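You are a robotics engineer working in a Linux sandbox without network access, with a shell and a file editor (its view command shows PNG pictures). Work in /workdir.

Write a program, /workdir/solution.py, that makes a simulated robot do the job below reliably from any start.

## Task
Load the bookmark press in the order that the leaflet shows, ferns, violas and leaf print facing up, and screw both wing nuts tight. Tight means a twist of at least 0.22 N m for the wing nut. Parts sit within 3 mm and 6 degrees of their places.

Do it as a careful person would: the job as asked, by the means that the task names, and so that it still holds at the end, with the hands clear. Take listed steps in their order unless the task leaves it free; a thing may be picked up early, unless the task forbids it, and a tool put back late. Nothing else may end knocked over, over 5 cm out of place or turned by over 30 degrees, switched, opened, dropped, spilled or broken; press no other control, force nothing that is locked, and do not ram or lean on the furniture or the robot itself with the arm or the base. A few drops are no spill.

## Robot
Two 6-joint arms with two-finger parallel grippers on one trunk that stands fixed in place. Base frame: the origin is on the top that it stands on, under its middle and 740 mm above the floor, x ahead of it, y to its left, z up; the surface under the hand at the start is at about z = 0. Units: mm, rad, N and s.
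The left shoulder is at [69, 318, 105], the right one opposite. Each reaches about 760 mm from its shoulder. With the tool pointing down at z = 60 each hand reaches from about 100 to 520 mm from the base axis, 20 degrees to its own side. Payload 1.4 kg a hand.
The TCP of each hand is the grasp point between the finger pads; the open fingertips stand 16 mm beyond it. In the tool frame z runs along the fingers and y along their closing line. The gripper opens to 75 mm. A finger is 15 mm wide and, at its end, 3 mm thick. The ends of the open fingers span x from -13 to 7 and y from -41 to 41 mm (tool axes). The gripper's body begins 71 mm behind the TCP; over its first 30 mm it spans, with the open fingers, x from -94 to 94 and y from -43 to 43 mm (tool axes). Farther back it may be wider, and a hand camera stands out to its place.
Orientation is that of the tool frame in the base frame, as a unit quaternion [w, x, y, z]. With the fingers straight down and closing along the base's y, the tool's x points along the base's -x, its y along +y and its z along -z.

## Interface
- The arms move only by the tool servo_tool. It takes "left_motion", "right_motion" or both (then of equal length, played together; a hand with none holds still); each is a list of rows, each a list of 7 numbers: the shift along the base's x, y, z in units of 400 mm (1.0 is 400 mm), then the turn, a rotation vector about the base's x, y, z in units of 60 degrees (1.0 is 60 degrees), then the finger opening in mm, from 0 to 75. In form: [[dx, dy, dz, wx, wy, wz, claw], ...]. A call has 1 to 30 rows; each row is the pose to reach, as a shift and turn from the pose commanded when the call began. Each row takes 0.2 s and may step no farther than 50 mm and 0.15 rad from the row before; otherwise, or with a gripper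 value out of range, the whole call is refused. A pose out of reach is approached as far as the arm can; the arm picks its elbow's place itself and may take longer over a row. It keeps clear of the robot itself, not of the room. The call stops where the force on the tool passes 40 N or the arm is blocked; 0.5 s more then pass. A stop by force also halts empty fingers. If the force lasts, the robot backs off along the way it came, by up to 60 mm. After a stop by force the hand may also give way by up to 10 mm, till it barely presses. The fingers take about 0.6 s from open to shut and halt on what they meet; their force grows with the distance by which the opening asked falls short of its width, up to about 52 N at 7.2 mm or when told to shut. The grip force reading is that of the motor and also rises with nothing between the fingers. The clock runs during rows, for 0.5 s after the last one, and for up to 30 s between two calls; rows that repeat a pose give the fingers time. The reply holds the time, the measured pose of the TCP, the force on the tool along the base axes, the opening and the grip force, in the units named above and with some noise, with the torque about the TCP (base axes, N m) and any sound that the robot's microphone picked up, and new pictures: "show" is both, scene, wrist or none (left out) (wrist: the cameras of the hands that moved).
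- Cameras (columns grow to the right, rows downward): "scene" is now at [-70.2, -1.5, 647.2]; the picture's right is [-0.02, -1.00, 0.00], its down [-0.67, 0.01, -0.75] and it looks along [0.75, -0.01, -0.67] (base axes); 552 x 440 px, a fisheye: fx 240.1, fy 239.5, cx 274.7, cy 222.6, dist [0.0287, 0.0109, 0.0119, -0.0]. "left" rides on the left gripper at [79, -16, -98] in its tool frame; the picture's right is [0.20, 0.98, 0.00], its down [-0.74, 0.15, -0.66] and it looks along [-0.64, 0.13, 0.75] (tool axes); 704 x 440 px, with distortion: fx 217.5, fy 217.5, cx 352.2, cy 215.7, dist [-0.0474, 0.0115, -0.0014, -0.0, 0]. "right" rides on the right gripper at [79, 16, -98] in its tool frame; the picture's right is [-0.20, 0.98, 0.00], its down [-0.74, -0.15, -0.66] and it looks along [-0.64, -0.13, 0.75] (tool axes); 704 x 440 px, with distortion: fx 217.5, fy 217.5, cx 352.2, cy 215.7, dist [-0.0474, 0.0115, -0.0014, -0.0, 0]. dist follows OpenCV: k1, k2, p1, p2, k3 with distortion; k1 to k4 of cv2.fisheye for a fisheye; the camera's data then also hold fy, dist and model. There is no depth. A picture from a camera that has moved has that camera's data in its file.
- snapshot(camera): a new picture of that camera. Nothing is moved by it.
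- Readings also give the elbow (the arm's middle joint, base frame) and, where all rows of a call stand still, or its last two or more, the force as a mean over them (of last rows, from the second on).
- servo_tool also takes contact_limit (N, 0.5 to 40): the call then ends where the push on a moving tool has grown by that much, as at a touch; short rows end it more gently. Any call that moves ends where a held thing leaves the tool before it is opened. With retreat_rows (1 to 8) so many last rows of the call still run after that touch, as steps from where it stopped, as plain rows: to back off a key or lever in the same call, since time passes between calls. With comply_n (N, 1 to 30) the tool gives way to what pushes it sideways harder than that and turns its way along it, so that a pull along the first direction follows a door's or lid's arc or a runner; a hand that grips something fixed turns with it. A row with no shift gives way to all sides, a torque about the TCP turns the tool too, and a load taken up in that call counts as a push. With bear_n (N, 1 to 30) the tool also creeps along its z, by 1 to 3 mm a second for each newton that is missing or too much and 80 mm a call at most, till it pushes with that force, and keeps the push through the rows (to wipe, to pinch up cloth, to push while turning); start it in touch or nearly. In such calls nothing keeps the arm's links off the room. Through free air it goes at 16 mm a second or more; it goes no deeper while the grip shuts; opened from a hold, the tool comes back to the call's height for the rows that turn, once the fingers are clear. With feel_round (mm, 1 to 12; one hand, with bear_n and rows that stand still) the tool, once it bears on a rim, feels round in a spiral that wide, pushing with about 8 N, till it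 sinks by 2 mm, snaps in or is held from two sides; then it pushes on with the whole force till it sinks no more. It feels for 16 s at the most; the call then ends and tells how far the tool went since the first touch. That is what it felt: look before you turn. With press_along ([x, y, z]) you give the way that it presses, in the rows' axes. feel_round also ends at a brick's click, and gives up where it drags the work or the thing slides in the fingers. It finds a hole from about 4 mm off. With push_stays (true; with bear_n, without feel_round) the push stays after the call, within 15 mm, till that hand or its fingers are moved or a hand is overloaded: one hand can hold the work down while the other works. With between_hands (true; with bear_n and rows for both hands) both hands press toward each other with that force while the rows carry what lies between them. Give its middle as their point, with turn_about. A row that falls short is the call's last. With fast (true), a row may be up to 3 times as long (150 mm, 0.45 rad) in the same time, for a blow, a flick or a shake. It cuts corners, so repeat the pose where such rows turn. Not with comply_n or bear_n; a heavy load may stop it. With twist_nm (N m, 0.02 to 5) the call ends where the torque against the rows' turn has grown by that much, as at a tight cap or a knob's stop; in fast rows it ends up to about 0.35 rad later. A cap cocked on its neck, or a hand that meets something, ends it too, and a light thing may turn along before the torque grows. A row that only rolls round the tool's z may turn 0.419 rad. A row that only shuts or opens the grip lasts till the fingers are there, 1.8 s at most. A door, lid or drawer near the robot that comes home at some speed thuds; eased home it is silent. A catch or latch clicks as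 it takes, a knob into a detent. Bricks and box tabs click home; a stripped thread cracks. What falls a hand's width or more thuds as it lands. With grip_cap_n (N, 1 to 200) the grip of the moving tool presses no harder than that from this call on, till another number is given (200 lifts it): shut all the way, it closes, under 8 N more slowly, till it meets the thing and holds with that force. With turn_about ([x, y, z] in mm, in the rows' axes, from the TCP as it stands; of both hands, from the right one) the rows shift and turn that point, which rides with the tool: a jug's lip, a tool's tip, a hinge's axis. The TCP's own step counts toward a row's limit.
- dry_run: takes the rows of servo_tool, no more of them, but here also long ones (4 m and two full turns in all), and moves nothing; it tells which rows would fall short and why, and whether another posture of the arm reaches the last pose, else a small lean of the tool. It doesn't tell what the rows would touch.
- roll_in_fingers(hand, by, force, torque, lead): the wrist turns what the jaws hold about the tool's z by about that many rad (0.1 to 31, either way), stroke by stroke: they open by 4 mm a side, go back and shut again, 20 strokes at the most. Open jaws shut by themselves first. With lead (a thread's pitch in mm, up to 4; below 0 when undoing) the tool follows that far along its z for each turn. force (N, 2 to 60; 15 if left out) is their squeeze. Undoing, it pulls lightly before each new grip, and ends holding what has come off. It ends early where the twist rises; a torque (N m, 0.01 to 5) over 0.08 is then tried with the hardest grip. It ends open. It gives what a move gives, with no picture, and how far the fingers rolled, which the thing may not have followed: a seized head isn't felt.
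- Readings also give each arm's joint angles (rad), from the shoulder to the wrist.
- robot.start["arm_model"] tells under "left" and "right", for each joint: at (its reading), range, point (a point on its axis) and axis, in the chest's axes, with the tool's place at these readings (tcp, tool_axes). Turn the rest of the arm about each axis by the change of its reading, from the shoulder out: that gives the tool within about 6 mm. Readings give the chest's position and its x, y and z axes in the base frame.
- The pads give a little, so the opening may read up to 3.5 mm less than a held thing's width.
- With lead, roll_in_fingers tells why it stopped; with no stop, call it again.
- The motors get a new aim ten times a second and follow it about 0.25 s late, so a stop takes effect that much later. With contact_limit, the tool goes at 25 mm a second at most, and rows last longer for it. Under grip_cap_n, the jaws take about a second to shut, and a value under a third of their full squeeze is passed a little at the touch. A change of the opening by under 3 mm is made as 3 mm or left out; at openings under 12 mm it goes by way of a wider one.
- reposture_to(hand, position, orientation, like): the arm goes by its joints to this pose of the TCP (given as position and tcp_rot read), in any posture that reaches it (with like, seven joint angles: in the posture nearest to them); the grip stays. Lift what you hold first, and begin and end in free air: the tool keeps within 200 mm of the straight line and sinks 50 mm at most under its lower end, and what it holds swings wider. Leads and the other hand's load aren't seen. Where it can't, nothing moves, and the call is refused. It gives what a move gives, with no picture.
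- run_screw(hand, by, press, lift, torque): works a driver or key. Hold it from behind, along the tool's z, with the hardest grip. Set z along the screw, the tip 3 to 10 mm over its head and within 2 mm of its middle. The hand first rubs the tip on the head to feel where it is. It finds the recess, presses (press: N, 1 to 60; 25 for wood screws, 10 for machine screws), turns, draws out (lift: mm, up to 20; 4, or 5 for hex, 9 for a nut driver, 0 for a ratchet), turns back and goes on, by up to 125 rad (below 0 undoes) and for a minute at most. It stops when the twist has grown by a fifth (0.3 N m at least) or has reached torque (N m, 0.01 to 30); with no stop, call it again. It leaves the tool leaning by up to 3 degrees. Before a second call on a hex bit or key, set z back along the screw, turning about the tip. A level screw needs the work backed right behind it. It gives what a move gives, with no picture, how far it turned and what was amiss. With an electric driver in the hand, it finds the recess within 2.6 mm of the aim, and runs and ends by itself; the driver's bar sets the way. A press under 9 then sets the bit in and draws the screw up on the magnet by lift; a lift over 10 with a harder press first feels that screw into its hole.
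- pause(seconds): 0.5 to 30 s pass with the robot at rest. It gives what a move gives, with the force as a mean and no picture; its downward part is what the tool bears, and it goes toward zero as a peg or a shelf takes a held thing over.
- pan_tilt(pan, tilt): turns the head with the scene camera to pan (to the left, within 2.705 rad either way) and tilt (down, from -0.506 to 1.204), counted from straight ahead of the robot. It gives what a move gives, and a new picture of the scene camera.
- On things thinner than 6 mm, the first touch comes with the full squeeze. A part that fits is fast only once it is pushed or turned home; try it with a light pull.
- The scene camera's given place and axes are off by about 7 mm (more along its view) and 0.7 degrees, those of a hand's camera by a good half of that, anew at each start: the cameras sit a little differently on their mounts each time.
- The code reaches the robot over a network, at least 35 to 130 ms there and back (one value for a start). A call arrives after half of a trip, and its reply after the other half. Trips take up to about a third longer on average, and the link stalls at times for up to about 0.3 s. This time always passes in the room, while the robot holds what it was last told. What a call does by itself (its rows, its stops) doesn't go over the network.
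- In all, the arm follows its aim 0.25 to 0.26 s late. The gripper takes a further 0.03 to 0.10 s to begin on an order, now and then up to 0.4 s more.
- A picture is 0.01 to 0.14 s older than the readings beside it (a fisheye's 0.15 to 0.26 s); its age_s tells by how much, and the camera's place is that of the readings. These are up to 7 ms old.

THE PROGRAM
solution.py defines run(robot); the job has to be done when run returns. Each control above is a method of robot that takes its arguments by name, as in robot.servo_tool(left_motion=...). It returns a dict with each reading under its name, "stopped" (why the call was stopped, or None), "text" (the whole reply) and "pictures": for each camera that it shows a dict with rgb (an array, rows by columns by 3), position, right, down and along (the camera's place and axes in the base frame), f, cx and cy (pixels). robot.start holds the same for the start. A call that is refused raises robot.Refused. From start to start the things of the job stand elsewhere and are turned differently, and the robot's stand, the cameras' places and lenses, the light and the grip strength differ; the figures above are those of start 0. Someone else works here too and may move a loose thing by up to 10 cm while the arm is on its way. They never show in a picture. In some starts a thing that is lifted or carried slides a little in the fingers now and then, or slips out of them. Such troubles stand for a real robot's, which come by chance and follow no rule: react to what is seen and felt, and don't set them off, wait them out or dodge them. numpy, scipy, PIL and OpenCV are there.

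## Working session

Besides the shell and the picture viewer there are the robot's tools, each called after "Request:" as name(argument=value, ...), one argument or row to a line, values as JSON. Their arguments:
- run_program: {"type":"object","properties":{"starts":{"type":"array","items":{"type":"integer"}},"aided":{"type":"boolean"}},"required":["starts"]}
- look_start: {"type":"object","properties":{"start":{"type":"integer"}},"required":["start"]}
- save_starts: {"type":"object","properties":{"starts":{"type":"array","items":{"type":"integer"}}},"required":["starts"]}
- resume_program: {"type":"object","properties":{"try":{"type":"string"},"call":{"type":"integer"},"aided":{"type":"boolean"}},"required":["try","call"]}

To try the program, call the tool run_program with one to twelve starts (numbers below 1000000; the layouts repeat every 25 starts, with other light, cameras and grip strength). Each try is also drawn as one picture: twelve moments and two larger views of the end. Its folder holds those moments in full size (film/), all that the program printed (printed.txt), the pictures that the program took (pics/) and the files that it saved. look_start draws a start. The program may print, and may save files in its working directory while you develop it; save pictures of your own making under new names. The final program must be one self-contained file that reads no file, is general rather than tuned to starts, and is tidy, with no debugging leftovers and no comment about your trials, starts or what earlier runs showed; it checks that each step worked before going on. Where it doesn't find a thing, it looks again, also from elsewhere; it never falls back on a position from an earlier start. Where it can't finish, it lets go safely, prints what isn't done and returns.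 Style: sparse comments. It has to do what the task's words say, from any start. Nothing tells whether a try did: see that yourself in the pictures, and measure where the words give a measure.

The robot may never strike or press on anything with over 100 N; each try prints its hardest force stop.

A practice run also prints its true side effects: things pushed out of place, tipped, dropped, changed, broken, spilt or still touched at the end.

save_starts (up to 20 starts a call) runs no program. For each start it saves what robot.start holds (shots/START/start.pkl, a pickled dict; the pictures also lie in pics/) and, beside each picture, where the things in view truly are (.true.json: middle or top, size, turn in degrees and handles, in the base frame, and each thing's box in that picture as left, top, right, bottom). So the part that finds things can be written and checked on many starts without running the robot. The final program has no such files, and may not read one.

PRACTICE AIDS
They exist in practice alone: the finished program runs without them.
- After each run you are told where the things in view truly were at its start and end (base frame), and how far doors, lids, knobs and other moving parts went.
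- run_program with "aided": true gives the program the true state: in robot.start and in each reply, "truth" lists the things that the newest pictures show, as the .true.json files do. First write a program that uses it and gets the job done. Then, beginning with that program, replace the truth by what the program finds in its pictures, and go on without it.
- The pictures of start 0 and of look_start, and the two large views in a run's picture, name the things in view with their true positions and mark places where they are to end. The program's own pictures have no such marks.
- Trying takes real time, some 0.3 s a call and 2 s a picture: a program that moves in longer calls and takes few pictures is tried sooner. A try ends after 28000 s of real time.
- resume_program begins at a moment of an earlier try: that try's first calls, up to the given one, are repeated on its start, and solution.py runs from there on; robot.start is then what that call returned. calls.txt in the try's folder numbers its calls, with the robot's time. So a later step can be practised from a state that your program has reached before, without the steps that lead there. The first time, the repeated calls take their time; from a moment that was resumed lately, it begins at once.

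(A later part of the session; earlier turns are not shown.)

```bash
cd /workdir && cat src/j_carry.py
```

```text
# ---------------------------------------------------------------- carrying

# Tool poses in a thing's frame, how awkward each is, the fingers' opening, their force and the width that they hold.
Grip = namedtuple('Grip', 'tools costs opening force width')

# Poses to put a thing in, their costs, the heights above them that it passes, the angle by which
# a tool pose is unfit for them, and the hands that may do it.
Goals = namedtuple('Goals', 'poses costs heights unfit hands')
Plan = namedtuple('Plan', 'cost hand thing grip tool goal')


def wing_grip(tilt=0., end=0., depth=6.5):
    return shift(z=WING_WIDEST) @ turn(X, tilt) @ turn(Z, end + np.pi / 2) @ DOWN @ shift(z=depth - TIP)


def nut_grips():
    """By the tips of the wings, by the faces of the hub with the fingers short of the wings, and across the hub."""
    end, tilt, roll, less = grid((0, np.pi), np.arange(-175, 181, 5) * DEG, (0, -.15, .15), (0, 1.2, 3))
    depth = np.where(abs(tilt) < .4, 6.5, 4.5) + 19 * abs(np.sin(roll) * np.sin(tilt)) - less
    wings = turn(Z, roll) @ wing_grip(tilt, end, depth), 15 * abs(roll) + less * (1 + less * abs(np.sin(tilt)))
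    side, end, pitch = grid((0, np.pi), (0, np.pi), np.arange(-25, 26, 5) * DEG)
    hub = (level(0, 0, HUB_HEIGHT / 2, side + pitch) @ turn(X, np.pi / 2) @ turn(Z, end)
           @ shift(z=-TIP - 4 - 3 * abs(pitch)))
    faces = [Grip(hub, abs(pitch) / (12 * DEG) + cost, opening, 18, HUB_HEIGHT - .5) for opening, cost in ((26, 0), (16, 3))]
    end, pitch = grid((0, np.pi), np.arange(-40, 41, 5) * DEG)
    across = shift(z=1.8 + 4 * abs(pitch)) @ downward(end, pitch) @ shift(z=-TIP), 8 + abs(pitch) / (12 * DEG)
    return [Grip(*wings, 54, 18, WING_SPAN), *faces, Grip(*across, 30, 18, 2 * HUB_RADIUS - .5)]


@lru_cache(None)
def grips(kind):
    if kind == 'nut':
        return nut_grips()
    if kind == 'washer':
        yaw, pitch, depth = grid(np.arange(24) * 15 * DEG, np.arange(-32, 33, 8) * DEG, (5, 3, 1.6, .8))
        tools = turn(Z, yaw) @ shift(z=-depth) @ downward(0, pitch) @ shift(z=-TIP)
        return [Grip(tools, abs(pitch) / (8 * DEG) + 5 - depth, 36, 12, 22.8)]
    if kind == 'base':
        end, offset, pitch = grid((0, np.pi), (0, 12), np.arange(-16, 17, 4) * DEG)
        tips, costs = turn(Z, end) @ shift(-offset, 0, 7) @ downward(0, pitch), abs(pitch) / (6 * DEG) + offset / 12
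    else:
        end, offset, pitch, lean, less = grid((0, np.pi), (-20, 0, 14, 28, 48, 72), np.arange(-24, 25, 6) * DEG,
                                              np.arange(-12, 13, 3) * DEG, (0, 2, 3.7))
        thin = THICKNESS[kind] < 5
        depth = np.where(lean, 5.3, 6.5 if thin else 8) + 25 * abs(np.sin(lean)) - less
        tips = turn(Z, end) @ shift(-offset, 0, -depth) @ downward(0, pitch, lean)
        costs = abs(pitch) / (12 * DEG) + abs(lean) / (3 * DEG) + abs(offset - 20) / (30 if thin else 15) + 1.5 * less
    return [Grip(tips @ shift(z=-TIP), costs, 63, {'top': 25, 'base': 35}.get(kind, 10), 49.6)]


def tilt_of(tools):
    return np.arccos(np.clip(-tools[..., 2, 2], -1, 1))


def tilt_beyond(limit):
    return lambda tools: tilt_of(tools) - limit * DEG


def rise(tools, opened):
    """How far the tool must rise for its lower finger to keep its height while the fingers open by so much."""
    return abs(tools[..., 2, 1]) * opened / 2


def parting(grip):
    """How far the fingers open to let go."""
    return max(grip.opening, 28)


def strain(hand, tools, heights, least=.03):
    """How hard it is for the arm to hold these poses at these heights above them; infinite if it cannot."""
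    q = np.array([hand.joints(shift(z=height) @ tools) for height in heights])
    room, folded = joint_room(q).min(0), np.maximum(q[0, ..., 2] - 2.2, 0)
    costs = 12 * np.maximum(.2 - room, 0) + 8 * folded + norm(tools[..., :2, 3] - hand.foot[:2]) / 200 + tilt_of(tools)
    return np.where(room > least, costs, np.inf)


def settled(thing, T):
    """The thing as it comes to rest when it is let go in this pose on the table."""
    if thing.kind != 'nut':
        return thing.at(T, standing(3, 3 if thing.print else .1))
    return Finder.settled_nut(level(*T[:2, 3], 0, yaw_of(T)) if T[2, 2] > .8 else T)


class Carrier(Finder):
    def roomy(self, hand, tools, heights, opening, skip):
        q = hand.joints(np.array([shift(z=height) @ tools for height in heights]))
        good = self.clearance(hand, q, opening, skip, floor=-2.2).min(0) > 2.5
        if good.any():
            good[good] = self.unhindered(hand, q[-1, good])
        return good

    def placings(self, hand, thing, grip, goals, slack=0.):
        """Plans that put a thing held by one of these grips at one of the goals, the cheapest first."""
        ends = goals.poses[:, None] @ grip.tools
        goal, tool = np.nonzero(goals.unfit(ends) < slack)
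        if not len(goal):
            return
        ends = ends[goal, tool]
        totals = grip.costs[tool] + goals.costs[goal] + strain(hand, ends, goals.heights, .005 if slack else .03)
        order, used = np.argsort(totals)[:min(600, np.isfinite(totals).sum())], set()
        skip = [thing] + self.all('base') * bool(thing.kind == 'base' or goals.poses[0, 2, 3] > 40)
        for begin in range(0, len(order), 60):
            batch = order[begin:begin + 60]
            opened = shift(z=10 * slack + rise(ends[batch], parting(grip) - grip.width)) @ ends[batch]
            for k in batch[self.roomy(hand, opened, goals.heights, parting(grip), skip)]:
                if goal[k] not in used:
                    used.add(goal[k])
                    yield Plan(totals[k], hand, thing, grip, grip.tools[tool[k]], goals.poses[goal[k]])

    def plans(self, thing, goals, count=1):
        """The cheapest ways to take the thing and put it at one of the goals."""
        found = []
        for hand, grip in itertools.product(goals.hands, grips(thing.kind)):
            tools = thing.pose @ grip.tools
            costs = np.where(tilt_of(tools) < 52 * DEG, grip.costs + .5 * (not hand.calibrated), np.inf)
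            costs[np.isfinite(costs)] += strain(hand, tools[np.isfinite(costs)], (0, 14))
            usable = np.argsort(costs)[:min(900, np.isfinite(costs).sum())]
            usable = usable[self.roomy(hand, tools[usable], (0, 14), grip.opening, [thing])]
            usable = usable[::len(usable) * len(goals.poses) // 60000 + 1]
            grip = grip._replace(tools=grip.tools[usable], costs=costs[usable])
            found += itertools.islice(self.placings(hand, thing, grip, goals), count)
        return sorted(found, key=lambda plan: plan.cost)

    def elbow_room(self, thing, poses):
        """Distance of the thing in these poses from all other things, the robot's feet and the area's border."""
        balls = thing.balls()
        points = apply(poses, balls[:, :3])
        room = [other.distance(points * [1, 1, .2]) for other in self.all() if other is not thing]
        room += [norm(points[..., :2] - foot[:2]) - 75 for foot in (0 * Z, *(hand.foot for hand in self.hands))]
        return (np.min(room + [self.inside(points) - BORDER + 30], 0) - balls[:, 3]).min(-1)

    def remoteness(self, places):
        """Grows as these places leave the zone in which a hand works with ease."""
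        reach = np.min([abs(norm((places - hand.foot)[:, :2]) - 330) + 40 * (not hand.calibrated)
                        for hand in self.hands], 0)
        return (np.maximum(reach - 60, 0) + np.maximum(240 - places[:, 0], 0)) / 30

    def table_goals(self, thing, upright=False):
        """Random free places on the table; a nut rights itself if it is let go leaning a little."""
        x, y, yaw, lean = self.random.uniform((100, -600, -np.pi, -1), (560, 600, np.pi, 1), (12000, 4)).T
        poses, costs, lean = level(x, y, 0, yaw), 0 * x, np.cbrt(lean) * 33 * DEG
        if upright:
            poses, costs = shift(z=HUB_RADIUS * abs(np.sin(lean)) + .3) @ poses @ turn(X, lean), abs(lean) / (15 * DEG)
        elif thing.kind == 'nut':
            poses = shift(z=HUB_RADIUS + .3) @ poses @ turn(X, np.sign(lean) * np.pi / 2) @ shift(z=-HUB_HEIGHT / 2)
        else:
            poses = shift(z=.3 - thing.corners()[:, 2].min()) @ poses
        room = self.elbow_room(thing, poses)
        hardship = np.maximum(40 - room, 0) / 10 + self.remoteness(poses[:, :3, 3])
        good = np.argsort(hardship + 4 * self.random.random(len(x)))
        good = good[room[good] > 14][:900]
        return Goals(poses[good], (costs + hardship)[good], (0, 14), tilt_beyond(64), self.hands)

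    def detour(self, thing, goals, stages=2):
        """A plan that sets the thing down where it can be taken on to the goals, after so many stages at most."""
        thing.present, was = False, thing.present
        try:
            for upright in (True, False) if thing.kind == 'nut' and stages > 1 else (thing.kind == 'nut',):
                for plan in self.plans(thing, self.table_goals(thing, upright), 10):
                    moved = settled(thing, plan.goal)
                    if self.plans(moved, goals) if upright or thing.kind != 'nut' else self.detour(moved, goals, 1):
                        return plan
        finally:
            thing.present = was

    def disturb(self, thing, T, doubt):
        """Takes it that the thing now lies about there; a nut may have rolled over and has to be found anew."""
        spread = np.maximum(np.sqrt(np.diag(covariance(thing.spread))), standing(doubt, doubt))
        self.renew(thing, T, spread).present = thing.kind != 'nut'

    def pick_up(self, plan):
        """Takes the thing, unless a last look shows that it lies too far from where it was planned."""
        hand, thing, grip = plan.hand, plan.thing, plan.grip
        self.calibrate(hand)
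        hand.opening, planned = max(grip.opening + 6, 42), thing.pose @ plan.tool
        self.travel(hand, hand.raised(planned, 45), [planned])
        view = self.look(hand)
        thing = self.confirm(view, thing)
        target = thing.pose @ plan.tool
        if view is not hand.last_view:
            self.travel(hand, hand.raised(planned, 45), [planned])
        if norm(log6(inv(planned) @ target) * [1, 1, 1, 30, 30, 30]) > 6:
            return False
        hand.opening = grip.opening
        try:
            if hand.creep(target, (14, 9, 5, 2, 0)) > 4:
                raise Trouble(f'the fingers do not get around the {thing.kind}')
            hand.grip(0, grip_cap_n=grip.force)
            if abs(hand.gap - grip.width) > 3.5:
                raise Trouble(f'the fingers missed the {thing.kind}')
        except Trouble:
            self.disturb(thing, thing.pose, 3)
            raise
        hand.held, hand.hold, hand.grasp, thing.present = thing, grip, inv(hand.tool()) @ thing.pose, False
        hand.glide(shift(z=14) @ target, hand.raised(target, 45), step=12.)
        self.inspect(hand)
        return True

    def inspect(self, hand):
        view = self.look(hand)
        if abs(hand.gap - hand.hold.width) > 4:
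            raise Trouble(f'the {hand.held.kind} has slipped')
        return view

    def goals_for(self, hand, goals, slack):
        """The goals that suit the thing as it now lies in the fingers, the best first."""
        grip = hand.hold._replace(tools=inv(hand.grasp)[None], costs=np.zeros(1))
        return (plan.goal for plan in self.placings(hand, hand.held, grip, goals, slack))

    def goal_for(self, hand, goals):
        for goal in self.goals_for(hand, goals, 8 * DEG):
            return goal
        raise Trouble(f'the {hand.held.kind} lies awkwardly in the fingers')

    def let_go(self, hand):
        tool, width, growth = hand.aimed(), hand.gap, parting(hand.hold) + 2 - hand.gap
        for opened in np.linspace(0, growth, int(rise(tool, growth) / 2.5) + 2)[1:]:
            hand.run([hand.joints(shift(z=rise(tool, opened - 3)) @ tool)], width + opened)
        hand.held, back = None, hand.aimed() @ shift(z=-18)
        back = back if hand.reaches(back, 0) else hand.raised(hand.aimed(), 18)
        hand.glide(back, step=8., rest=0)
        hand.glide(hand.raised(back, 32), opening=max(hand.opening, 42))

    def set_down(self, hand, goal):
        thing = hand.held
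        self.travel(hand, hand.raised(goal @ inv(hand.grasp), 45), [goal @ inv(hand.grasp)])
        self.inspect(hand)
        hand.creep(goal @ inv(hand.grasp), (12, 6, 2.5, 0))
        thing = self.add(settled(thing, goal))
        self.let_go(hand)
        view = self.look(hand)
        return self.search(thing, [thing.middle()], [view]) if thing.kind == 'nut' else self.confirm(view, thing)

    def lay_aside(self, hand, near=None):
        """Sets the held thing down on the table, if it can be at the given pose or near it."""
        uprights = (True, False) if near is None else (near[2, 2] > .8,)
        for upright in uprights if hand.held.kind == 'nut' else (False,):
            goals = self.table_goals(hand.held, upright)
            if near is not None:
                poses = np.concatenate([near[None], goals.poses])
                goals = goals._replace(poses=poses, costs=np.r_[-2, goals.costs] + norm(poses - near)[:, :3].sum(1) / 50)
            for goal in self.goals_for(hand, goals, 2 * DEG):
                return self.set_down(hand, goal)
        raise Trouble(f'there is no place for the {hand.held.kind}')

    def drags(self, thing):
        """Hand, first tool pose and stroke of ways to push the thing to a handier place, the best first."""
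        level_frame = level(*thing.middle()[:2], 0, yaw_of(thing.pose))
        heading, yaw, lean, back, length = grid(np.arange(0, 360, 90 if thing.print else 45) * DEG,
                                                np.arange(12) * 30 * DEG, np.arange(0, 43, 6) * DEG, (6, 10, 15), (45, 75))
        ways = (level_frame @ turn(Z, heading))[:, :3, 0]
        corners = apply(thing.pose, thing.corners())
        behind = (ways @ (thing.middle() - corners).T).max(1) + back
        tips = (thing.middle() - behind[:, None] * ways) * [1, 1, 0] + max(thing.middle()[2] - 5, 2) * Z
        strokes, moves = (length + back)[:, None] * ways, np.vstack([0 * Z, length[:, None] * ways])
        points = apply(thing.pose, thing.balls()[:, :3]) + np.multiply.outer((.25, .5, .75, 1), moves[1:, None])
        blocked = np.min([other.distance(points).min((0, 2)) for other in self.all() if other is not thing], 0) < -1
        hardship = 4 * self.remoteness(thing.middle() + moves)
        if not thing.print:
            hardship += np.maximum(30 - self.elbow_room(thing, pose(moves) @ thing.pose), 0) / 2
        hardship = np.where(blocked | (hardship[1:] > hardship[0] - 1), np.inf, hardship[1:])
        found = []
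        for hand in self.hands:
            out = unit((thing.middle() - hand.foot) * [1, 1, 0])
            tools = pose(tips, rot(np.outer(lean, np.cross(out, Z)))) @ downward(yaw) @ shift(z=-TIP)
            costs = strain(hand, tools, (0, 14)) + strain(hand, pose(strokes) @ tools, (0,)) + 2 * lean + back / 5 + hardship
            best = np.argsort(costs)[:min(500, np.isfinite(costs).sum())]
            best = best[self.roomy(hand, tools[best], (0, 8), 2, ())]
            for share in (.33, .67, 1):
                best = best[self.roomy(hand, pose(share * strokes[best]) @ tools[best], (0,), 2, [thing])]
            found += [(costs[k], hand, inv(thing.pose) @ tools[k], strokes[k], length[k]) for k in best[:1]]
        return sorted(found, key=lambda drag: drag[0])

    def drag(self, thing):
        for _, hand, tool, stroke, length in self.drags(thing):
            self.calibrate(hand)
            hand.opening, planned = 40., thing.pose @ tool
            self.travel(hand, hand.raised(planned, 45), [planned])
            view = self.look(hand)
            thing = self.confirm(view, thing)
            if view is hand.last_view and norm((thing.pose @ tool - planned)[:3, 3]) < 6:
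                hand.grip(0, grip_cap_n=10)
                hand.creep(thing.pose @ tool, (14, 9, 5, 2, 0), [(0, 0, TIP)])
                self.disturb(thing, pose(length * unit(stroke)) @ thing.pose, 8)
                hand.nudge(stroke, 6.)
                hand.glide(pose(8 * Z - 4 * unit(stroke)) @ hand.aimed(), hand.raised(hand.aimed(), 45))
                hand.grip(60)
            return True
        return False

    def fetch(self, kind, goals):
        """Takes a thing in a hand that can put it at one of the goals, by way of the table if need be."""
        for _ in range(9):
            self.gather(kind)
            things = self.all(kind)
            direct = sorted((plan for thing in things for plan in self.plans(thing, goals())), key=lambda p: p.cost)
            if direct:
                if self.pick_up(direct[0]):
                    return direct[0].hand
                continue
            detours = sorted(filter(None, (self.detour(thing, goals()) for thing in things)), key=lambda p: p.cost)
            if detours:
                if self.pick_up(detours[0]):
                    self.lay_aside(detours[0].hand, detours[0].goal)
            elif not any(self.drag(thing) for thing in things):
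                break
        raise Trouble(f'the {kind} cannot be taken')
```

```bash
cd /workdir && cat src/k_press.py
```

```text
# ---------------------------------------------------------------- loading the press

LAYERS = ('fern', 'spacer', 'viola', 'spacer', 'top')
APPROACH = (7, 5.3, 3.8, 2.7, 2, 1.6, 1.3, 1, .8, .6)
SWEEP = 200 * DEG
STRADDLE = 58.
IDLE, BEARING, TIGHT = .06, .07, .29


def holes_of(kind):
    """The middles of a thing's holes on its underside."""
    if kind in THICKNESS:
        return np.array([(-STUD_X, 0, -THICKNESS[kind]), (STUD_X, 0, -THICKNESS[kind])])
    return np.array([(0, 0, -WASHER_THICK if kind == 'washer' else 0.)])


def turned_beyond(wanted, limit, tools):
    return norm(log6(inv(wanted) @ tools)[..., 3:]) - limit * DEG


class Press(Carrier):
    def __init__(self, robot):
        super().__init__(robot)
        self.nuts, self.origin, self.idle_twists = {}, None, {hand: [IDLE] * 5 for hand in self.hands}

    @property
    def base(self):
        self.gather('base')
        return self.all('base')[0]

    def touched(self, layer=None):
        """Takes it that the press may have shifted a little, and adds a layer to its model."""
        base = self.renew(self.base, self.base.pose, standing(2, 1))
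        if layer:
            base.top, base.print = base.top + THICKNESS[layer], layer
        base.model, base.boxes = press_edges(base.top, tuple(self.nuts)), press_boxes(base.top, self.nuts)

    def stud(self, side):
        return self.base.pose @ shift(side * STUD_X)

    def workable(self, hand, tools, force, spare=0.):
        """At which of these poses over the press the hand can bear down with this force, with so much to spare."""
        good = np.isfinite(strain(hand, tools, (0, 20), .01 + spare / 300))
        good &= joint_room(hand.pressing(tools, force)) > spare / 300
        good[good] = self.clearance(hand, hand.joints(tools[good]), STRADDLE, self.all('base', *LAYERS)) > spare
        if good.any():
            q = hand.pressing(tools[good], force)
            centres, radii = hand.balls(q, WING_SPAN)
            good[good] = self.unhindered(hand, q) & ((self.off_body(hand, centres) - radii).min(1) > spare + 6)
        return good

    def sweep(self, hand, frame, side, spare=0.):
        """Length and clockwise end of the widest range through which the hand can turn a nut on this stud."""
        yaws = np.arange(72) * 5 * DEG
        good = self.workable(hand, frame @ level(side * STUD_X, 0, 47, yaws) @ wing_grip(), 25, spare)
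        runs = [np.argmin(np.r_[np.roll(good, -k), False]) - 1 for k in range(len(yaws))]
        length = max(runs) * 5 * DEG
        return length, yaws[np.argmax(runs)] + max(length - SWEEP, 0) / 2

    def turners(self, frame, side, spare=0.):
        return [hand for hand in self.hands if self.sweep(hand, frame, side, spare)[0] > SWEEP + (spare - 6) * DEG]

    def turner(self, side):
        """The hand that is to turn the nut on this stud, and the yaw at which its strokes end."""
        for spare in (25, 12, 5, 0):
            for hand in self.turners(self.base.pose, side, spare):
                return hand, self.sweep(hand, self.base.pose, side, spare)[1]
        raise Trouble('no hand can turn the nut')

    def move_press(self, poses, costs):
        goals = Goals(poses, costs, (0, 14), tilt_beyond(20), self.hands)
        hand = self.fetch('base', lambda: goals)
        self.set_down(hand, self.goal_for(hand, goals))

    def place_press(self, sides=(1, -1), spare=8.):
        """Moves the press a little if it stands where no hand can turn one of the nuts."""
        for _ in range(3):
            base = self.base
            if all(self.turners(base.pose, side, spare) for side in sides):
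                return
            moves = self.random.normal(size=(3000, 3)) * self.random.uniform(.2, 1, (3000, 1)) * [80, 80, .7]
            poses = level(*(base.pose[:2, 3] + moves[:, :2]).T, .3, yaw_of(base.pose) + moves[:, 2])
            room = self.elbow_room(base, poses)
            costs = norm(moves / [20, 20, .2]) + np.maximum(25 - room, 0) / 8
            good = (k for k in np.argsort(costs)[::2] if room[k] > 8
                    and all(self.turners(poses[k], side, 16) for side in sides))
            good = list(itertools.islice(good, 12))
            if good:
                self.origin = base.pose if self.origin is None else self.origin
                self.move_press(poses[good], costs[good])
        raise Trouble('the press cannot be brought within reach')

    def return_press(self):
        if self.origin is not None:
            moved = log6(inv(self.origin) @ self.base.pose)
            if norm(moved[:2]) > 42 or abs(wrap(moved[5], np.pi)) > 25 * DEG:
                flip = np.pi * (abs(moved[5]) > np.pi / 2)
                poses = self.origin @ level(*grid((0, -15, 15), (0, -15, 15), (.3,), (flip, flip - .15, flip + .15)))
                good = self.elbow_room(self.base, poses) > 3
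                if good.any():
                    self.move_press(poses[good], norm(poses[good, :2, 3] - self.origin[:2, 3]) / 10)

    def over_studs(self, kind, side=0):
        """The poses in which a thing's holes meet the tops of the studs."""
        base, hands, unfit = self.base, self.hands, tilt_beyond(28)
        if kind == 'nut':
            hand, last = self.turner(side)
            hands, yaws = [hand], last + np.array([np.pi, 0])
            unfit = partial(turned_beyond, self.nut_tool(side, 0, yaws[0]), 3)
        else:
            yaws = np.arange(0, 2 * np.pi, np.pi if kind in LAYERS else 15 * DEG)
        poses = base.pose @ level(side * STUD_X, 0, STUD_TOP - holes_of(kind)[0, 2], yaws)
        return Goals(poses, 0 * yaws, (base.top + 4 - STUD_TOP if kind in LAYERS else -6, 14), unfit, hands)

    def view_press(self, hand, over):
        """Looks at the studs past the held thing, from close to where it is to go."""
        base = self.base
        moves = shift(*grid((-30, 0, 30), (-70, -50, -35, 35, 50, 70), (15, 28)))
        tools = base.pose @ moves @ inv(base.pose) @ over
        q = hand.joints(tools)
        marks = apply(base.pose, [(x, 0, z) for x in (-STUD_X, STUD_X) for z in (base.top + 3, STUD_TOP)]
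                      + [(x, y, base.top) for x in (-100, -40, 40, 100) for y in (-25, 25)])
        merit = self.in_sight(hand, tools, marks) @ np.r_[[2] * 4, [1] * 8] - norm(moves[:, :3, 3]) / 30
        merit -= 99 * ((joint_room(q) < .02) | (self.clearance(hand, q, hand.gap, loaded=True) < 8))
        self.travel(hand, tools[np.argmax(merit)], [over])
        view = self.inspect(hand)
        self.confirm(view, base)
        return view is hand.last_view and norm(log6(inv(base.pose) @ self.base.pose) * [1, 1, 1, 80, 80, 80]) < 8

    def thread_on(self, kind, side=0):
        """Fetches a thing and brings its holes a little way down over the studs."""
        goals, holes = partial(self.over_studs, kind, side), holes_of(kind)
        hand = self.fetch(kind, goals)
        for _ in range(5):
            goal = inv(self.base.pose) @ self.goal_for(hand, goals())
            if not self.view_press(hand, self.base.pose @ goal @ inv(hand.grasp)):
                continue
            over = self.base.pose @ goal @ inv(hand.grasp)
            hand.creep(over, APPROACH, apply(hand.grasp, holes), early=3)
            hand.nudge(((over - hand.tool())[2, 3] - (5 if kind == 'nut' else 6.5)) * Z, 2.)
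            self.inspect(hand)
            sunk = STUD_TOP - apply(inv(self.base.pose) @ hand.tool() @ hand.grasp, holes)[:, 2].max()
            if sunk > (1.5 if kind == 'nut' else 3):
                return hand
            hand.nudge(20 * Z)
            self.touched()
        raise Trouble(f'the {kind} does not go onto the studs')

    def drop_on(self, hand, height):
        """Lets the held thing slide down the studs and checks that it lies at this height."""
        held = inv(self.base.pose) @ hand.tool() @ hand.grasp
        turned = yaw_of(held) if hand.held.kind == 'washer' else np.pi * (held[0, 0] < 0)
        place = self.base.pose @ level(STUD_X * round(held[0, 3] / STUD_X), 0, height, turned)
        thing = self.add(hand.held.at(place, spread_of(1, 2, 1.5, .7, .7)))
        self.let_go(hand)
        self.touched()
        thing = self.confirm(self.look(hand), thing)
        off = apply(thing.pose, holes_of(thing.kind))[:, None] - apply(place, holes_of(thing.kind))
        if norm(off).min(1).max() > 3:
            raise Trouble(f'the {thing.kind} does not lie in its place')
        thing.present = False
        self.loose[thing.kind] -= 1

    def lay(self, kind):
        hand = self.thread_on(kind)
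        low = np.vstack([grid((-6, 6), (-25, 25), (TIP,)).T, apply(hand.grasp, holes_of(kind))])
        hand.nudge((self.base.top + 2.5 - apply(inv(self.base.pose) @ hand.tool(), low)[:, 2].min()) * Z, 6.)
        self.drop_on(hand, self.base.top + THICKNESS[kind])
        self.touched(kind)

    def add_washer(self, side):
        self.drop_on(self.thread_on('washer', side), self.base.top + WASHER_THICK)

    def nut_tool(self, side, height, yaw):
        return self.stud(side) @ level(0, 0, height, yaw) @ wing_grip()

    def clear_sweep(self, side):
        hand, last = self.turner(side)
        self.make_way(hand, hand.pressing(self.nut_tool(side, 47, last + np.linspace(SWEEP, 0, 6)), 15))
        return hand, last

    def start_nut(self, side):
        """Sets a nut on the stud and gives it its first half turn."""
        hand = self.thread_on('nut', side)
        self.clear_sweep(side)
        nut = inv(self.base.pose) @ hand.tool() @ hand.grasp
        stud, shares = self.stud(side), np.linspace(0, 1, 30)
        turns = stud @ level(0, 0, -1.6 * shares, -np.pi * shares) @ inv(stud)
        hand.held, self.nuts[side] = None, (nut[2, 3] - PITCH / 2, yaw_of(nut))
        self.loose['nut'] -= 1
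        hand.run(hand.paced(hand.joints(turns @ hand.aimed()), 20))
        hand.grip(58)

    def find_nut(self, view, side, turns=(0, -.5, .5)):
        """Measures the height and turn of the nut on this stud; tells whether it is there."""
        (height, yaw), stud, found = self.nuts[side], self.stud(side), []
        for turned, aside in itertools.product(turns, (1, 4) if self.base in view.sightings else (3,)):
            fit = locate(view, nut_edges, stud @ level(0, 0, height, yaw + turned), spread_of(aside, 1.5, 1, 1, 12))
            brass = evidence([view], 'nut', fit.pose[None], NUT_BODY).mean()
            found.append((fit.score + brass - .12 * (aside == 4), aside, inv(stud) @ fit.pose))
        merit, aside, nut = max(found, key=lambda item: item[0])
        if merit < .8:
            return False
        self.nuts[side] = min(nut[2, 3], height + .2), yaw_of(nut)
        if aside > 1:
            self.renew(self.base, self.base.pose @ shift(*nut[:2, 3]), standing(3, 3))
        return True

    def check_nut(self, side):
        """Finds the press anew, and forgets the nut on this stud if it is not there."""
        views = []
        for _ in range(3):
            views.append(self.view_of(apply(self.stud(side), STUD_TOP * Z), 50., unlike=views))
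            self.confirm(views[-1], self.base)
            if self.find_nut(views[-1], side, np.arange(6) * 30 * DEG):
                return
        del self.nuts[side]
        self.loose['nut'] += 1
        self.touched()

    def straddle(self, hand, side, target):
        """Brings the open fingers to this pose about the nut."""
        stud, hand.opening = self.stud(side), STRADDLE
        begin, end = inv(stud) @ hand.aimed(), inv(stud) @ target
        if norm((end - begin)[:3, 3]) > 30:
            self.travel(hand, hand.raised(target, 30), [target])
            hand.glide(shift(z=22) @ target, target, step=10.)
        else:
            rolled = hand.aim[5] - hand.joints(target)[5]
            angle = rolled + wrap(yaw_of(end) - yaw_of(begin) - rolled)
            shares = np.linspace(0, 1, int(abs(angle) / .13) + 3)[1:]
            hand.run(hand.joints(stud @ turn(Z, shares * angle) @ between(begin, turn(Z, -angle) @ end, shares)))

    def twist(self, hand, side):
        """The twist about the stud, beyond what the joints' friction shows while the nut runs freely."""
        readings = self.idle_twists[hand]
        readings.append((hand.torque + np.cross((hand.tool() - self.stud(side))[:3, 3] / 1000, hand.force))[2])
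        return readings[-1] - np.median(readings)

    def stroke(self, hand, side, tools, width, force, limit=None):
        """Grips the nut and turns it along these tool poses, bearing down so that the press stays put.

        With a limit it goes step by step and stops at that twist. Tells whether the nut has resisted.
        """
        begin = hand.tool()
        hand.grip(0, grip_cap_n=200)
        if abs(hand.gap - width) > 4:
            raise Trouble('the fingers missed the wings')
        path, twists = hand.pressing(tools, force), [0.] * 8
        hand.run(np.linspace(hand.aim, path[0], 4)[1:], rest=0)
        if limit:
            for q in path[1:]:
                hand.run([q], rest=0)
                twists.append(self.twist(hand, side))
                resists = max(twists[-1] - .07, min(twists[-2:]), 1.15 * np.mean(twists[-8:])) > limit
                if resists:
                    break
        else:
            resists = not hand.run(path[1:], may_stop=True, twist_nm=.15)
        turned, stud = wrap(yaw_of(inv(begin) @ hand.tool()) - 1) + 1, self.stud(side)
        self.nuts[side] = np.subtract(self.nuts[side], (turned * PITCH / (2 * np.pi), turned))
        eased = stud @ turn(Z, 2 * DEG * resists - turned) @ inv(stud) @ tools[0]
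        hand.run([hand.pressing(eased, share * force) for share in (1, .6, .3, 0)], rest=0)
        hand.grip(STRADDLE)
        return resists

    def run_down(self, hand, side, last):
        """Turns the nut by the tips of its wings till it begins to bear."""
        for _ in range(24):
            for looked in (False, True):
                height, yaw = self.nuts[side]
                yaw = last + .2 + (yaw - last - .2) % np.pi
                self.straddle(hand, side, self.nut_tool(side, height, yaw))
                if not looked:
                    self.watch_nut(hand, side)
            near = height < self.base.top + WASHER_THICK + 2.5
            yaws = np.linspace(yaw, last, int((yaw - last) / .12) + 2)
            tools = self.nut_tool(side, height - (yaw - yaws) * PITCH / (2 * np.pi), yaws)
            if self.stroke(hand, side, tools, WING_SPAN, 15, BEARING if near else None):
                return
        raise Trouble('the nut does not run down')

    def watch_nut(self, hand, side):
        self.touched()
        view = self.look(hand)
        self.recognise(view, self.base)
        if not self.find_nut(view, side):
            raise Trouble('the nut is not on its stud')

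    def tighten(self, hand, side):
        """Twists the nut by the faces of one wing, which cannot slip; the inner wing steadies the press best."""
        self.watch_nut(hand, side)
        height, yaw = self.nuts[side]
        if height > self.base.top + WASHER_THICK + 2.5:
            return False
        wing, end = grid((0, np.pi), (0, np.pi))[..., None]
        tools = (self.stud(side) @ level(0, 0, self.base.top + WASHER_THICK, yaw + wing - np.arange(18) * 2 * DEG)
                 @ level(11.3, 0, HUB_HEIGHT + 2, end) @ DOWN @ shift(z=-TIP))
        steps = np.cumprod(self.workable(hand, tools, 34), 1).sum(1)
        best = np.argmax(np.minimum(steps, 14) - 3 * side * np.cos(yaw + wing[:, 0] - .3))
        if steps[best] < 4:
            raise Trouble('the wings are out of reach')
        self.make_way(hand, hand.pressing(tools[best, :steps[best]:3], 34))
        self.straddle(hand, side, tools[best, 0])
        return self.stroke(hand, side, tools[best, :steps[best]], WING_THICK - 1, 34, TIGHT)

    def screw(self, side):
        if side in self.nuts:
            self.check_nut(side)
        self.place_press([side], 3.)
        if side not in self.nuts:
            self.start_nut(side)
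        hand, last = self.clear_sweep(side)
        for _ in range(6):
            self.run_down(hand, side, last)
            if self.tighten(hand, side) or self.tighten(hand, side):
                hand.glide(shift(z=24) @ hand.aimed(), hand.raised(hand.aimed(), 45))
                return
        raise Trouble('the nut does not get tight')

    def recover(self):
        """Lifts the hands clear after trouble and sets down what they still hold."""
        for hand in self.hands:
            if hand.held:
                hand.grip(0, may_stop=True)
                if abs(hand.gap - hand.hold.width) > 4:
                    self.add(hand.held.at(hand.tool() @ hand.grasp, standing(10, 10))).present = False
                    hand.held = None
            if self.free(hand, hand.aim) < 13:
                if not hand.held:
                    hand.grip(hand.gap + 16, may_stop=True)
                hand.glide(hand.raised(hand.aimed(), 14), hand.raised(hand.aimed(), 50), step=10., may_stop=True)
            if hand.held:
                self.lay_aside(hand)

    def attempt(self, step, tries=5):
        """Runs the step till it has worked; returns what went wrong if it never did."""
        for _ in range(tries):
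            try:
                return step()
            except Trouble as trouble:
                last = trouble
            with suppress(Trouble):
                self.recover()
        return last

    def withdraw(self):
        for hand in self.hands:
            with suppress(Trouble):
                if hand.held:
                    lowest = apply(hand.tool() @ hand.grasp, hand.held.corners())[:, 2].min()
                    hand.nudge(-lowest * Z, contact_limit=6, may_stop=True)
                    self.let_go(hand)
            with suppress(Trouble):
                spots = self.parking(hand)
                if len(spots):
                    self.drive(hand, spots[np.argmin(norm(spots - hand.q))])


def run(robot):
    press = Press(robot)
    steps = [('find the parts', press.take_stock), ('bring the press within reach', press.place_press)]
    steps += [(f'lay on the {kind}', partial(press.lay, kind)) for kind in LAYERS]
    steps += [('put on a washer', partial(press.add_washer, side)) for side in (1, -1)]
    steps += [('screw a wing nut tight', partial(press.screw, side)) for side in (1, -1)]
    steps += [('put the press back', press.return_press)]
    for done, (_, step) in enumerate(steps):
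        trouble = press.attempt(step)
        if trouble:
            print(f"Stopped because {trouble}. Not done: {', '.join(name for name, _ in steps[done:])}.")
            break
    else:
        print('The press is loaded and both wing nuts are tight.')
    press.withdraw()
```

```bash
cd /workdir && cat src/h_watch.py src/e_hand.py
```

```text
# ---------------------------------------------------------------- looking

def spread_of(aside, up, roll, pitch, yaw):
    return np.r_[aside, aside, up, np.array([roll, pitch, yaw]) * DEG]


def standing(aside, yaw):
    return spread_of(aside, .3, .2, .2, yaw)


def posture(q):
    return np.stack([q[..., 0], q[..., 1:4].sum(-1), q[..., 4], q[..., 5]], -1)


class Watch(Room):
    def look(self, hand):
        view = hand.look()
        view.hide_balls(*self.shade(self.other(hand), self.other(hand).q))
        if hand.held:
            view.held = self.follow_grasp(hand, view)
            for box in hand.held.boxes:
                view.hide(view.tool @ hand.grasp, box_corners(*box))
        return self.take(view)

    @staticmethod
    def follow_grasp(hand, view):
        """Measures how the held thing lies in the fingers; it may have slid or pivoted. Narrow fingers hide too much."""
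        carry = adjoint(inv(hand.grasp))
        fits = [locate(view, hand.held.model, view.tool @ hand.grasp, carry @ covariance(spread) @ carry.T)
                for spread in ([1.5, 1, 1.5, 3 * DEG, 3 * DEG, 2 * DEG], [6, 1, 5, 4 * DEG, 10 * DEG, 3 * DEG])]
        fit = fits[int(fits[1].score > fits[0].score + .06)]
        if fit.score > (.45 if hand.held.print else .36) and hand.gap > 15:
            hand.grasp = inv(view.tool) @ fit.pose
        return fit

    @staticmethod
    def shade(hand, q):
        """Balls that cover all that the arm may hide."""
        centres, radii = hand.balls(q, 75, True)
        return np.vstack([centres, hand.foot, hand.foot * [1, 1, .3]]), np.r_[radii + 8, 55, 65]

    @staticmethod
    def in_sight(hand, tools, points, reach=330):
        """Which of the points the camera would see from each tool pose, with the fingers as in the last picture."""
        local = apply(inv(tools @ hand.mount), points)
        shown = hand.last_view.shows(hand.last_view.pixels(local))
        return shown & (local[..., 2] > 40) & (norm(local) < reach)

    def vantages(self, hand, centre, above=0., wide=1., count=500):
        """Random clear poses from which the camera looks toward the centre."""
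        yaw, pitch, lean, ahead, aside, height = self.random.uniform(
            (-np.pi, -.4, -.4, -50 * wide, -70 * wide, 85), (np.pi, .4, .4, 50, 70 * wide, 135), (count, 6)).T
        tools = level(*centre[:2], above, yaw) @ shift(ahead, aside, height) @ downward(0, pitch, lean)
        q = hand.joints(tools)
        good = np.flatnonzero(joint_room(q) > .06)[:80]
        good = good[self.clearance(hand, q[good], 75, loaded=True) > (22 if hand.calibrated else 36)]
        return tools[good], q[good]

    def tour(self, hand, things, count):
        """Looks at the things from postures as different as can be, to learn the arm's errors."""
        hand.look()
        views, marks = [], np.concatenate([apply(t.pose, [(x, 0, 0) for x in (-90, 0, 90)]) for t in things])
        tools, q = map(np.concatenate, zip(*[self.vantages(hand, t.middle(), 10.) for t in things]))
        shown, worth = self.in_sight(hand, tools, marks), np.ones(len(marks))
        novelty = np.full(len(q), 1.2)
        for _ in range(min(count, len(q))):
            k = np.argmax((shown @ worth) ** .5 * novelty - .1 * norm(q - hand.aim))
            novelty = np.minimum(novelty, norm((posture(q) - posture(q[k])) * [1.5, 2, 2, .6]))
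            with suppress(Trouble):
                self.travel(hand, tools[k])
                worth[shown[k]] *= .6
                views.append(hand.look())
                views[-1].others = self.shade(self.other(hand), self.other(hand).q)
        if len(views) < 3:
            return
        hand.find_fingers(views)
        for view in views:
            view.hide_balls(*view.others)
            self.take(view)
        self.review(views)
        self.review(views)
        hand.calibrated = sum(bool(view.sightings) for view in views) > 2

    def calibrate(self, hand):
        things = sorted(self.all(*LOOKS), key=lambda thing: norm(thing.middle() - hand.foot))
        things = things[:1] + [thing for thing in things[1:] if norm(thing.middle() - hand.foot) < 560]
        for _ in range(2):
            if not hand.calibrated:
                self.tour(hand, things, 8)
        if not hand.calibrated:
            raise Trouble(f'the {hand.name} camera does not find the parts')

    def view_of(self, place, above=0., hand=None, radius=25., unlike=()):
        """A close picture of the place, from another side than these views."""
        marks = place + radius * np.vstack([0 * Z, ring(0 * Z, 1, 8)[:, :3]])
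        hands = [hand] if hand else sorted(self.hands, key=lambda h: norm(place - h.foot) + 200 * (not h.calibrated))
        for hand, wide in itertools.product(hands, (1, 3)):
            tools, q = self.vantages(hand, place, above, wide)
            if not len(q):
                continue
            self.calibrate(hand)
            rays = (tools @ hand.mount)[:, :3, 3] - place
            merit = self.in_sight(hand, tools, marks, 480).mean(1) * 4 - norm(rays) / 100 - .15 * norm(q - hand.aim)
            for view in unlike:
                merit += 2 * np.minimum(norm(unit(rays) - unit(view.camera[:3, 3] - place)), .7)
            for k in np.argsort(-merit)[:3]:
                with suppress(Trouble):
                    self.travel(hand, tools[k])
                    return self.look(hand)
        raise Trouble('no arm can look there')

    def views_of(self, place, count, **options):
        views = []
        for _ in range(count):
            views.append(self.view_of(place, unlike=views, **options))
        return views


# ---------------------------------------------------------------- hands

def gripper_balls(gap):
    """Balls (x, y, z, radius) that cover the gripper."""
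    balls = [(x, y, -87, 16) for x in (-78, -44, -8) for y in (-30, 0, 30)]
    balls += [(x, y, -72, 12) for x in (-56, -5) for y in (-50, 50)]
    balls += [(-44, 0, z, 38) for z in (-115, -150)] + [(x, 0, -116, 18) for x in (20, 55)]
    for side in (1, -1):
        balls += [(-86, side * (gap / 2 + y), -55, 6) for y in (5, 17)]
        for z, back, thick in ((TIP - 1, -6, 2), (10, -9, 3), (4, -14, 4), (-4, -20, 5.5), (-13, -27, 7.3),
                               (-25, -36, 12), (-40, -62, 19), (-62, -91, 24)):
            r = thick / 2
            balls += [(x, side * (gap / 2 + r), z, r) for x in np.linspace(6.7 - r, back + r, 3 + (z < -50))]
    return np.array(balls, float)


class Hand:
    def __init__(self, robot, name):
        start, model = robot.start, robot.start['arm_model'][name]
        self.robot, self.name = robot, name
        self.foot = np.r_[model['point'][0][:2], 0] + start['chest position']
        self.mirrored = model['axis'][0][2] < 0
        self.errors, self.berth = np.zeros(len(ERROR_SPREAD)), 0.
        self.q, self.slack, self.calibrated = None, 0., False
        self.held = self.hold = self.grasp = None
        self.read(start)
        self.aim, self.opening, self.home = self.q.copy(), 75., self.tool()[:3, 3]
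        self.mount = inv(forward(self.q, self.foot)[0]) @ View(start['pictures'][name]).camera

    def read(self, reply):
        q = np.array(reply[self.name + '_joint angles'])[[0, 1, 3, 4, 5, 6]]
        if self.mirrored:
            q = q * [-1, 1, 1, 1, -1, -1] + [0, 0, 0, 0, np.pi, 0]
        q = inverse(pose(reply[self.name + '_position'], forward(q, self.foot)[0][:3, :3]), self.foot)
        if self.q is not None:
            self.slack = np.clip(self.slack - (q[0] - self.q[0]) / PLAY, -1, 1)
        self.q, self.reply = q, reply
        self.gap = reply[self.name + '_finger_gap']
        self.force = np.array(reply.get(self.name + '_mean force', reply[self.name + '_ft_force']))
        self.torque = np.array(reply[self.name + '_wrist_torque'])

    def tool(self):
        return true_tool(self.q, self.slack, self.foot, self.errors)

    def aimed(self):
        return true_tool(self.aim, 0, self.foot, self.errors)

    def joints(self, T):
        return joints_for(T, self.foot, self.errors)

    def reaches(self, T, room=.03):
        return joint_room(self.joints(T)) > room

    def balls(self, q, gap, loaded=False):
        """Centres and radii of balls that cover what the hand holds, the gripper and, last, the arm's links."""
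        local = np.vstack([gripper_balls(gap), np.r_[self.mount[:3, 3] - 3 * Z, 21]])
        if loaded and self.held:
            load = self.held.balls()
            local = np.vstack([np.c_[apply(self.grasp, load[:, :3]), load[:, 3]], local])
        shoulder, elbow, cuff, wrist = np.moveaxis(forward(q, self.foot)[1], -2, 0)
        knuckle = elbow - rot(q[..., :1] * Z) @ rot(q[..., 1:3].sum(-1)[..., None] * Y) @ (60 * X)
        motor = wrist - rot(q[..., :1] * Z) @ rot(q[..., 1:4].sum(-1)[..., None] * Y) @ (70 * X)
        limbs = [shoulder + t * (elbow - shoulder) for t in (.25, .5, .75, 1)]
        limbs += [knuckle + t * (cuff - knuckle) for t in (0, .25, .5, .75, 1)] + [motor, wrist]
        centres = apply(true_tool(q, 0, self.foot, self.errors), local[:, :3])
        return np.concatenate([centres, np.stack(limbs, -2)], -2), np.r_[local[:, 3], [42.] * 10, 50.]

    def run(self, path, opening=None, rest=1, may_stop=False, **options):
        """Plays joint targets as rows; returns whether they all ran."""
        self.opening = self.opening if opening is None else float(np.clip(opening, 0, 75))
        path = list(path) + [path[-1]] * rest
        while path:
            begin, poses = forward(self.aim, self.foot)[0], forward(np.array(path[:30]), self.foot)[0]
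            turns = log6(pose(axes=poses[:, :3, :3] @ begin[:3, :3].T))[:, 3:]
            count = max(1, int(np.argmax(np.r_[norm(turns) > 3, True])))
            rows = np.c_[(poses[:, :3, 3] - begin[:3, 3]) / 400, turns / (60 * DEG), [self.opening] * len(poses)]
            try:
                reply = self.robot.servo_tool(**{self.name + '_motion': rows[:count].tolist()}, **options)
            except self.robot.Refused as refusal:
                raise Trouble(f'a move was refused: {refusal}')
            self.read(reply)
            if 'out of reach' in reply['text']:
                self.berth = min(self.berth + 5 * ('would meet' in reply['text']), 15)
                self.settle()
                raise Trouble(f'the {self.name} arm fell short')
            if reply['stopped']:
                self.aim = self.q.copy()
                if may_stop:
                    return False
                raise Trouble(f"the {self.name} arm was stopped: {reply['stopped']}")
            self.aim, path = path[count - 1], path[count:]
        return True

    def settle(self):
        """Makes the pose that the arm has got to the commanded one, from which all rows count."""
        position, orientation, like = (self.reply[self.name + key] for key in ('_position', '_tcp_rot', '_joint angles'))
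        self.aim = self.q.copy()
        with suppress(self.robot.Refused):
            self.read(self.robot.reposture_to(hand=self.name, position=position, orientation=orientation, like=like))

    def paced(self, path, step, swing=.13):
        """Resamples a dense joint path into rows that slow down toward the end."""
        poses = forward(path, self.foot)[0]
        moves = log6(inv(poses[:-1]) @ poses[1:])
        done = np.r_[0, np.cumsum(np.maximum(norm(moves[:, :3]) / step, norm(moves[:, 3:]) / swing) + 1e-9)]
        count = int(done[-1] * 1.05) + 2
        shares = np.minimum(np.arange(count, 0, -1) / 2.5, 1)
        marks = np.cumsum(shares) / shares.sum() * done[-1]
        return np.stack([np.interp(marks, done, column) for column in path.T], 1)

    def straight(self, *targets):
        stops = [self.aimed(), *targets]
        lines = [between(a, b, np.linspace(0, 1, 12)) for a, b in zip(stops, stops[1:])]
        return self.joints(np.concatenate(lines))

    def glide(self, *targets, step=20., **options):
        path = self.straight(*targets)
        if joint_room(path).min() < min(-.005, joint_room(self.aim) - .005):
            raise Trouble('a pose is out of reach')
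        return self.run(self.paced(path, step), **options)

    def creep(self, target, heights, points=((0, 25, TIP), (0, -25, TIP)), tolerance=.6, early=0):
        """Sinks through these heights over the target, steering these points of the tool onto it.

        The joints stick, and their error stays steady only while they keep moving one way.
        """
        points, steer, wanted = np.array(points, float), np.zeros(4), apply(target, points)
        middle = wanted.mean(0)
        arms = np.cross(Z, wanted - middle)
        self.glide(shift(z=heights[0] + 5) @ target, shift(z=heights[0]) @ target, step=8., rest=0)
        for done, height in enumerate(heights):
            off = wanted + height * Z - apply(self.tool(), points)
            miss = norm(off[:, :2]).max()
            if done == len(heights) - 1 or (done >= early > 0 and miss < tolerance):
                return miss
            step = np.r_[off.mean(0), (arms * off).sum() / ((arms ** 2).sum() + 1)]
            step[[0, 1, 3]] *= miss > tolerance / 2
            steer = np.clip(steer + step * (.7 if done < 2 else .45), (-5, -5, -3.5, -.03), (5, 5, 6, .03))
            aim = pose(middle + steer[:3] + heights[done + 1] * Z) @ turn(Z, steer[3]) @ pose(-middle) @ target
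            self.run([self.joints(aim)], rest=0)

    def nudge(self, move, step=4., **options):
        """A short straight move from the present aim, which keeps what steering has gained."""
        return self.glide(pose(move) @ self.aimed(), step=step, **options)

    def raised(self, T, height):
        """The pose above T, leaning outward and drawn in as far as the arm needs."""
        out = unit((T[:3, 3] - self.foot) * [1, 1, 0])
        choices = np.array([pose(T[:3, 3] + height * Z - 1.2 * lean * out, rot(np.cross(out, Z) * lean * DEG) @ T[:3, :3])
                            for lean in (0, 2, 4, 7, 10, 14)])
        return choices[np.argmax(self.reaches(choices))]

    def pressing(self, T, force):
        """Joint targets at which the soft joints hold the tool at T while it pushes straight down with this force."""
        q = self.joints(T)
        heights = forward(q[..., None, :] + 1e-4 * np.vstack([np.zeros(6), np.eye(6)]), self.foot)[0][..., 2, 3]
        return q - force * (heights[..., 1:] - heights[..., :1]) / 1e-4 / STIFFNESS

    def grip(self, opening, **options):
        return self.run([self.aim], opening, **options)

    def look(self):
        view = View(self.robot.snapshot(camera=self.name)['pictures'][self.name], self.tool() @ self.mount)
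        view.hand, view.q, view.slack, view.gap = self, self.q, self.slack, self.gap
        self.place_view(view)
        self.mask_view(view)
        self.last_view = view
        return view

    def place_view(self, view):
        view.tool = true_tool(view.q, view.slack, self.foot, self.errors)
        view.camera = view.tool @ self.mount @ exp6(self.errors[20:])

    def mask_view(self, view):
        view.open[3:-3, 3:-3] = 1
        for hull in gripper_hulls(view.gap):
            view.hide(view.tool, hull)

    def camera_slopes(self, views):
        """How each view's camera moves with the arm's errors."""
        q, slack = np.array([view.q for view in views]), np.array([view.slack for view in views])
        cameras = [true_tool(q, slack, self.foot, errors) @ self.mount @ exp6(errors[20:])
                   for errors in self.errors + np.vstack([0 * ERROR_SPREAD, np.diag(ERROR_SPREAD) / 100])]
        return np.moveaxis(log6(inv(cameras[0]) @ np.array(cameras[1:])), 0, -1) / (ERROR_SPREAD / 100)

    def find_fingers(self, views):
        """Measures where the camera sits relative to the fingers."""
        spread, found = [4, 4, 4, .15 * DEG, .15 * DEG, .15 * DEG], []
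        for view in views:
            view.open[3:-3, 3:-3] = 1
            fit = locate(view, finger_edges(view.gap), view.tool, spread)
            found.append((fit.score, inv(fit.pose) @ view.camera))
        good = [T[:3, 3] for score, T in found if score > .8 * max(f[0] for f in found)]
        self.mount = pose(np.median(good, 0), self.mount[:3, :3])
        for view in views:
            self.place_view(view)
            self.mask_view(view)
```

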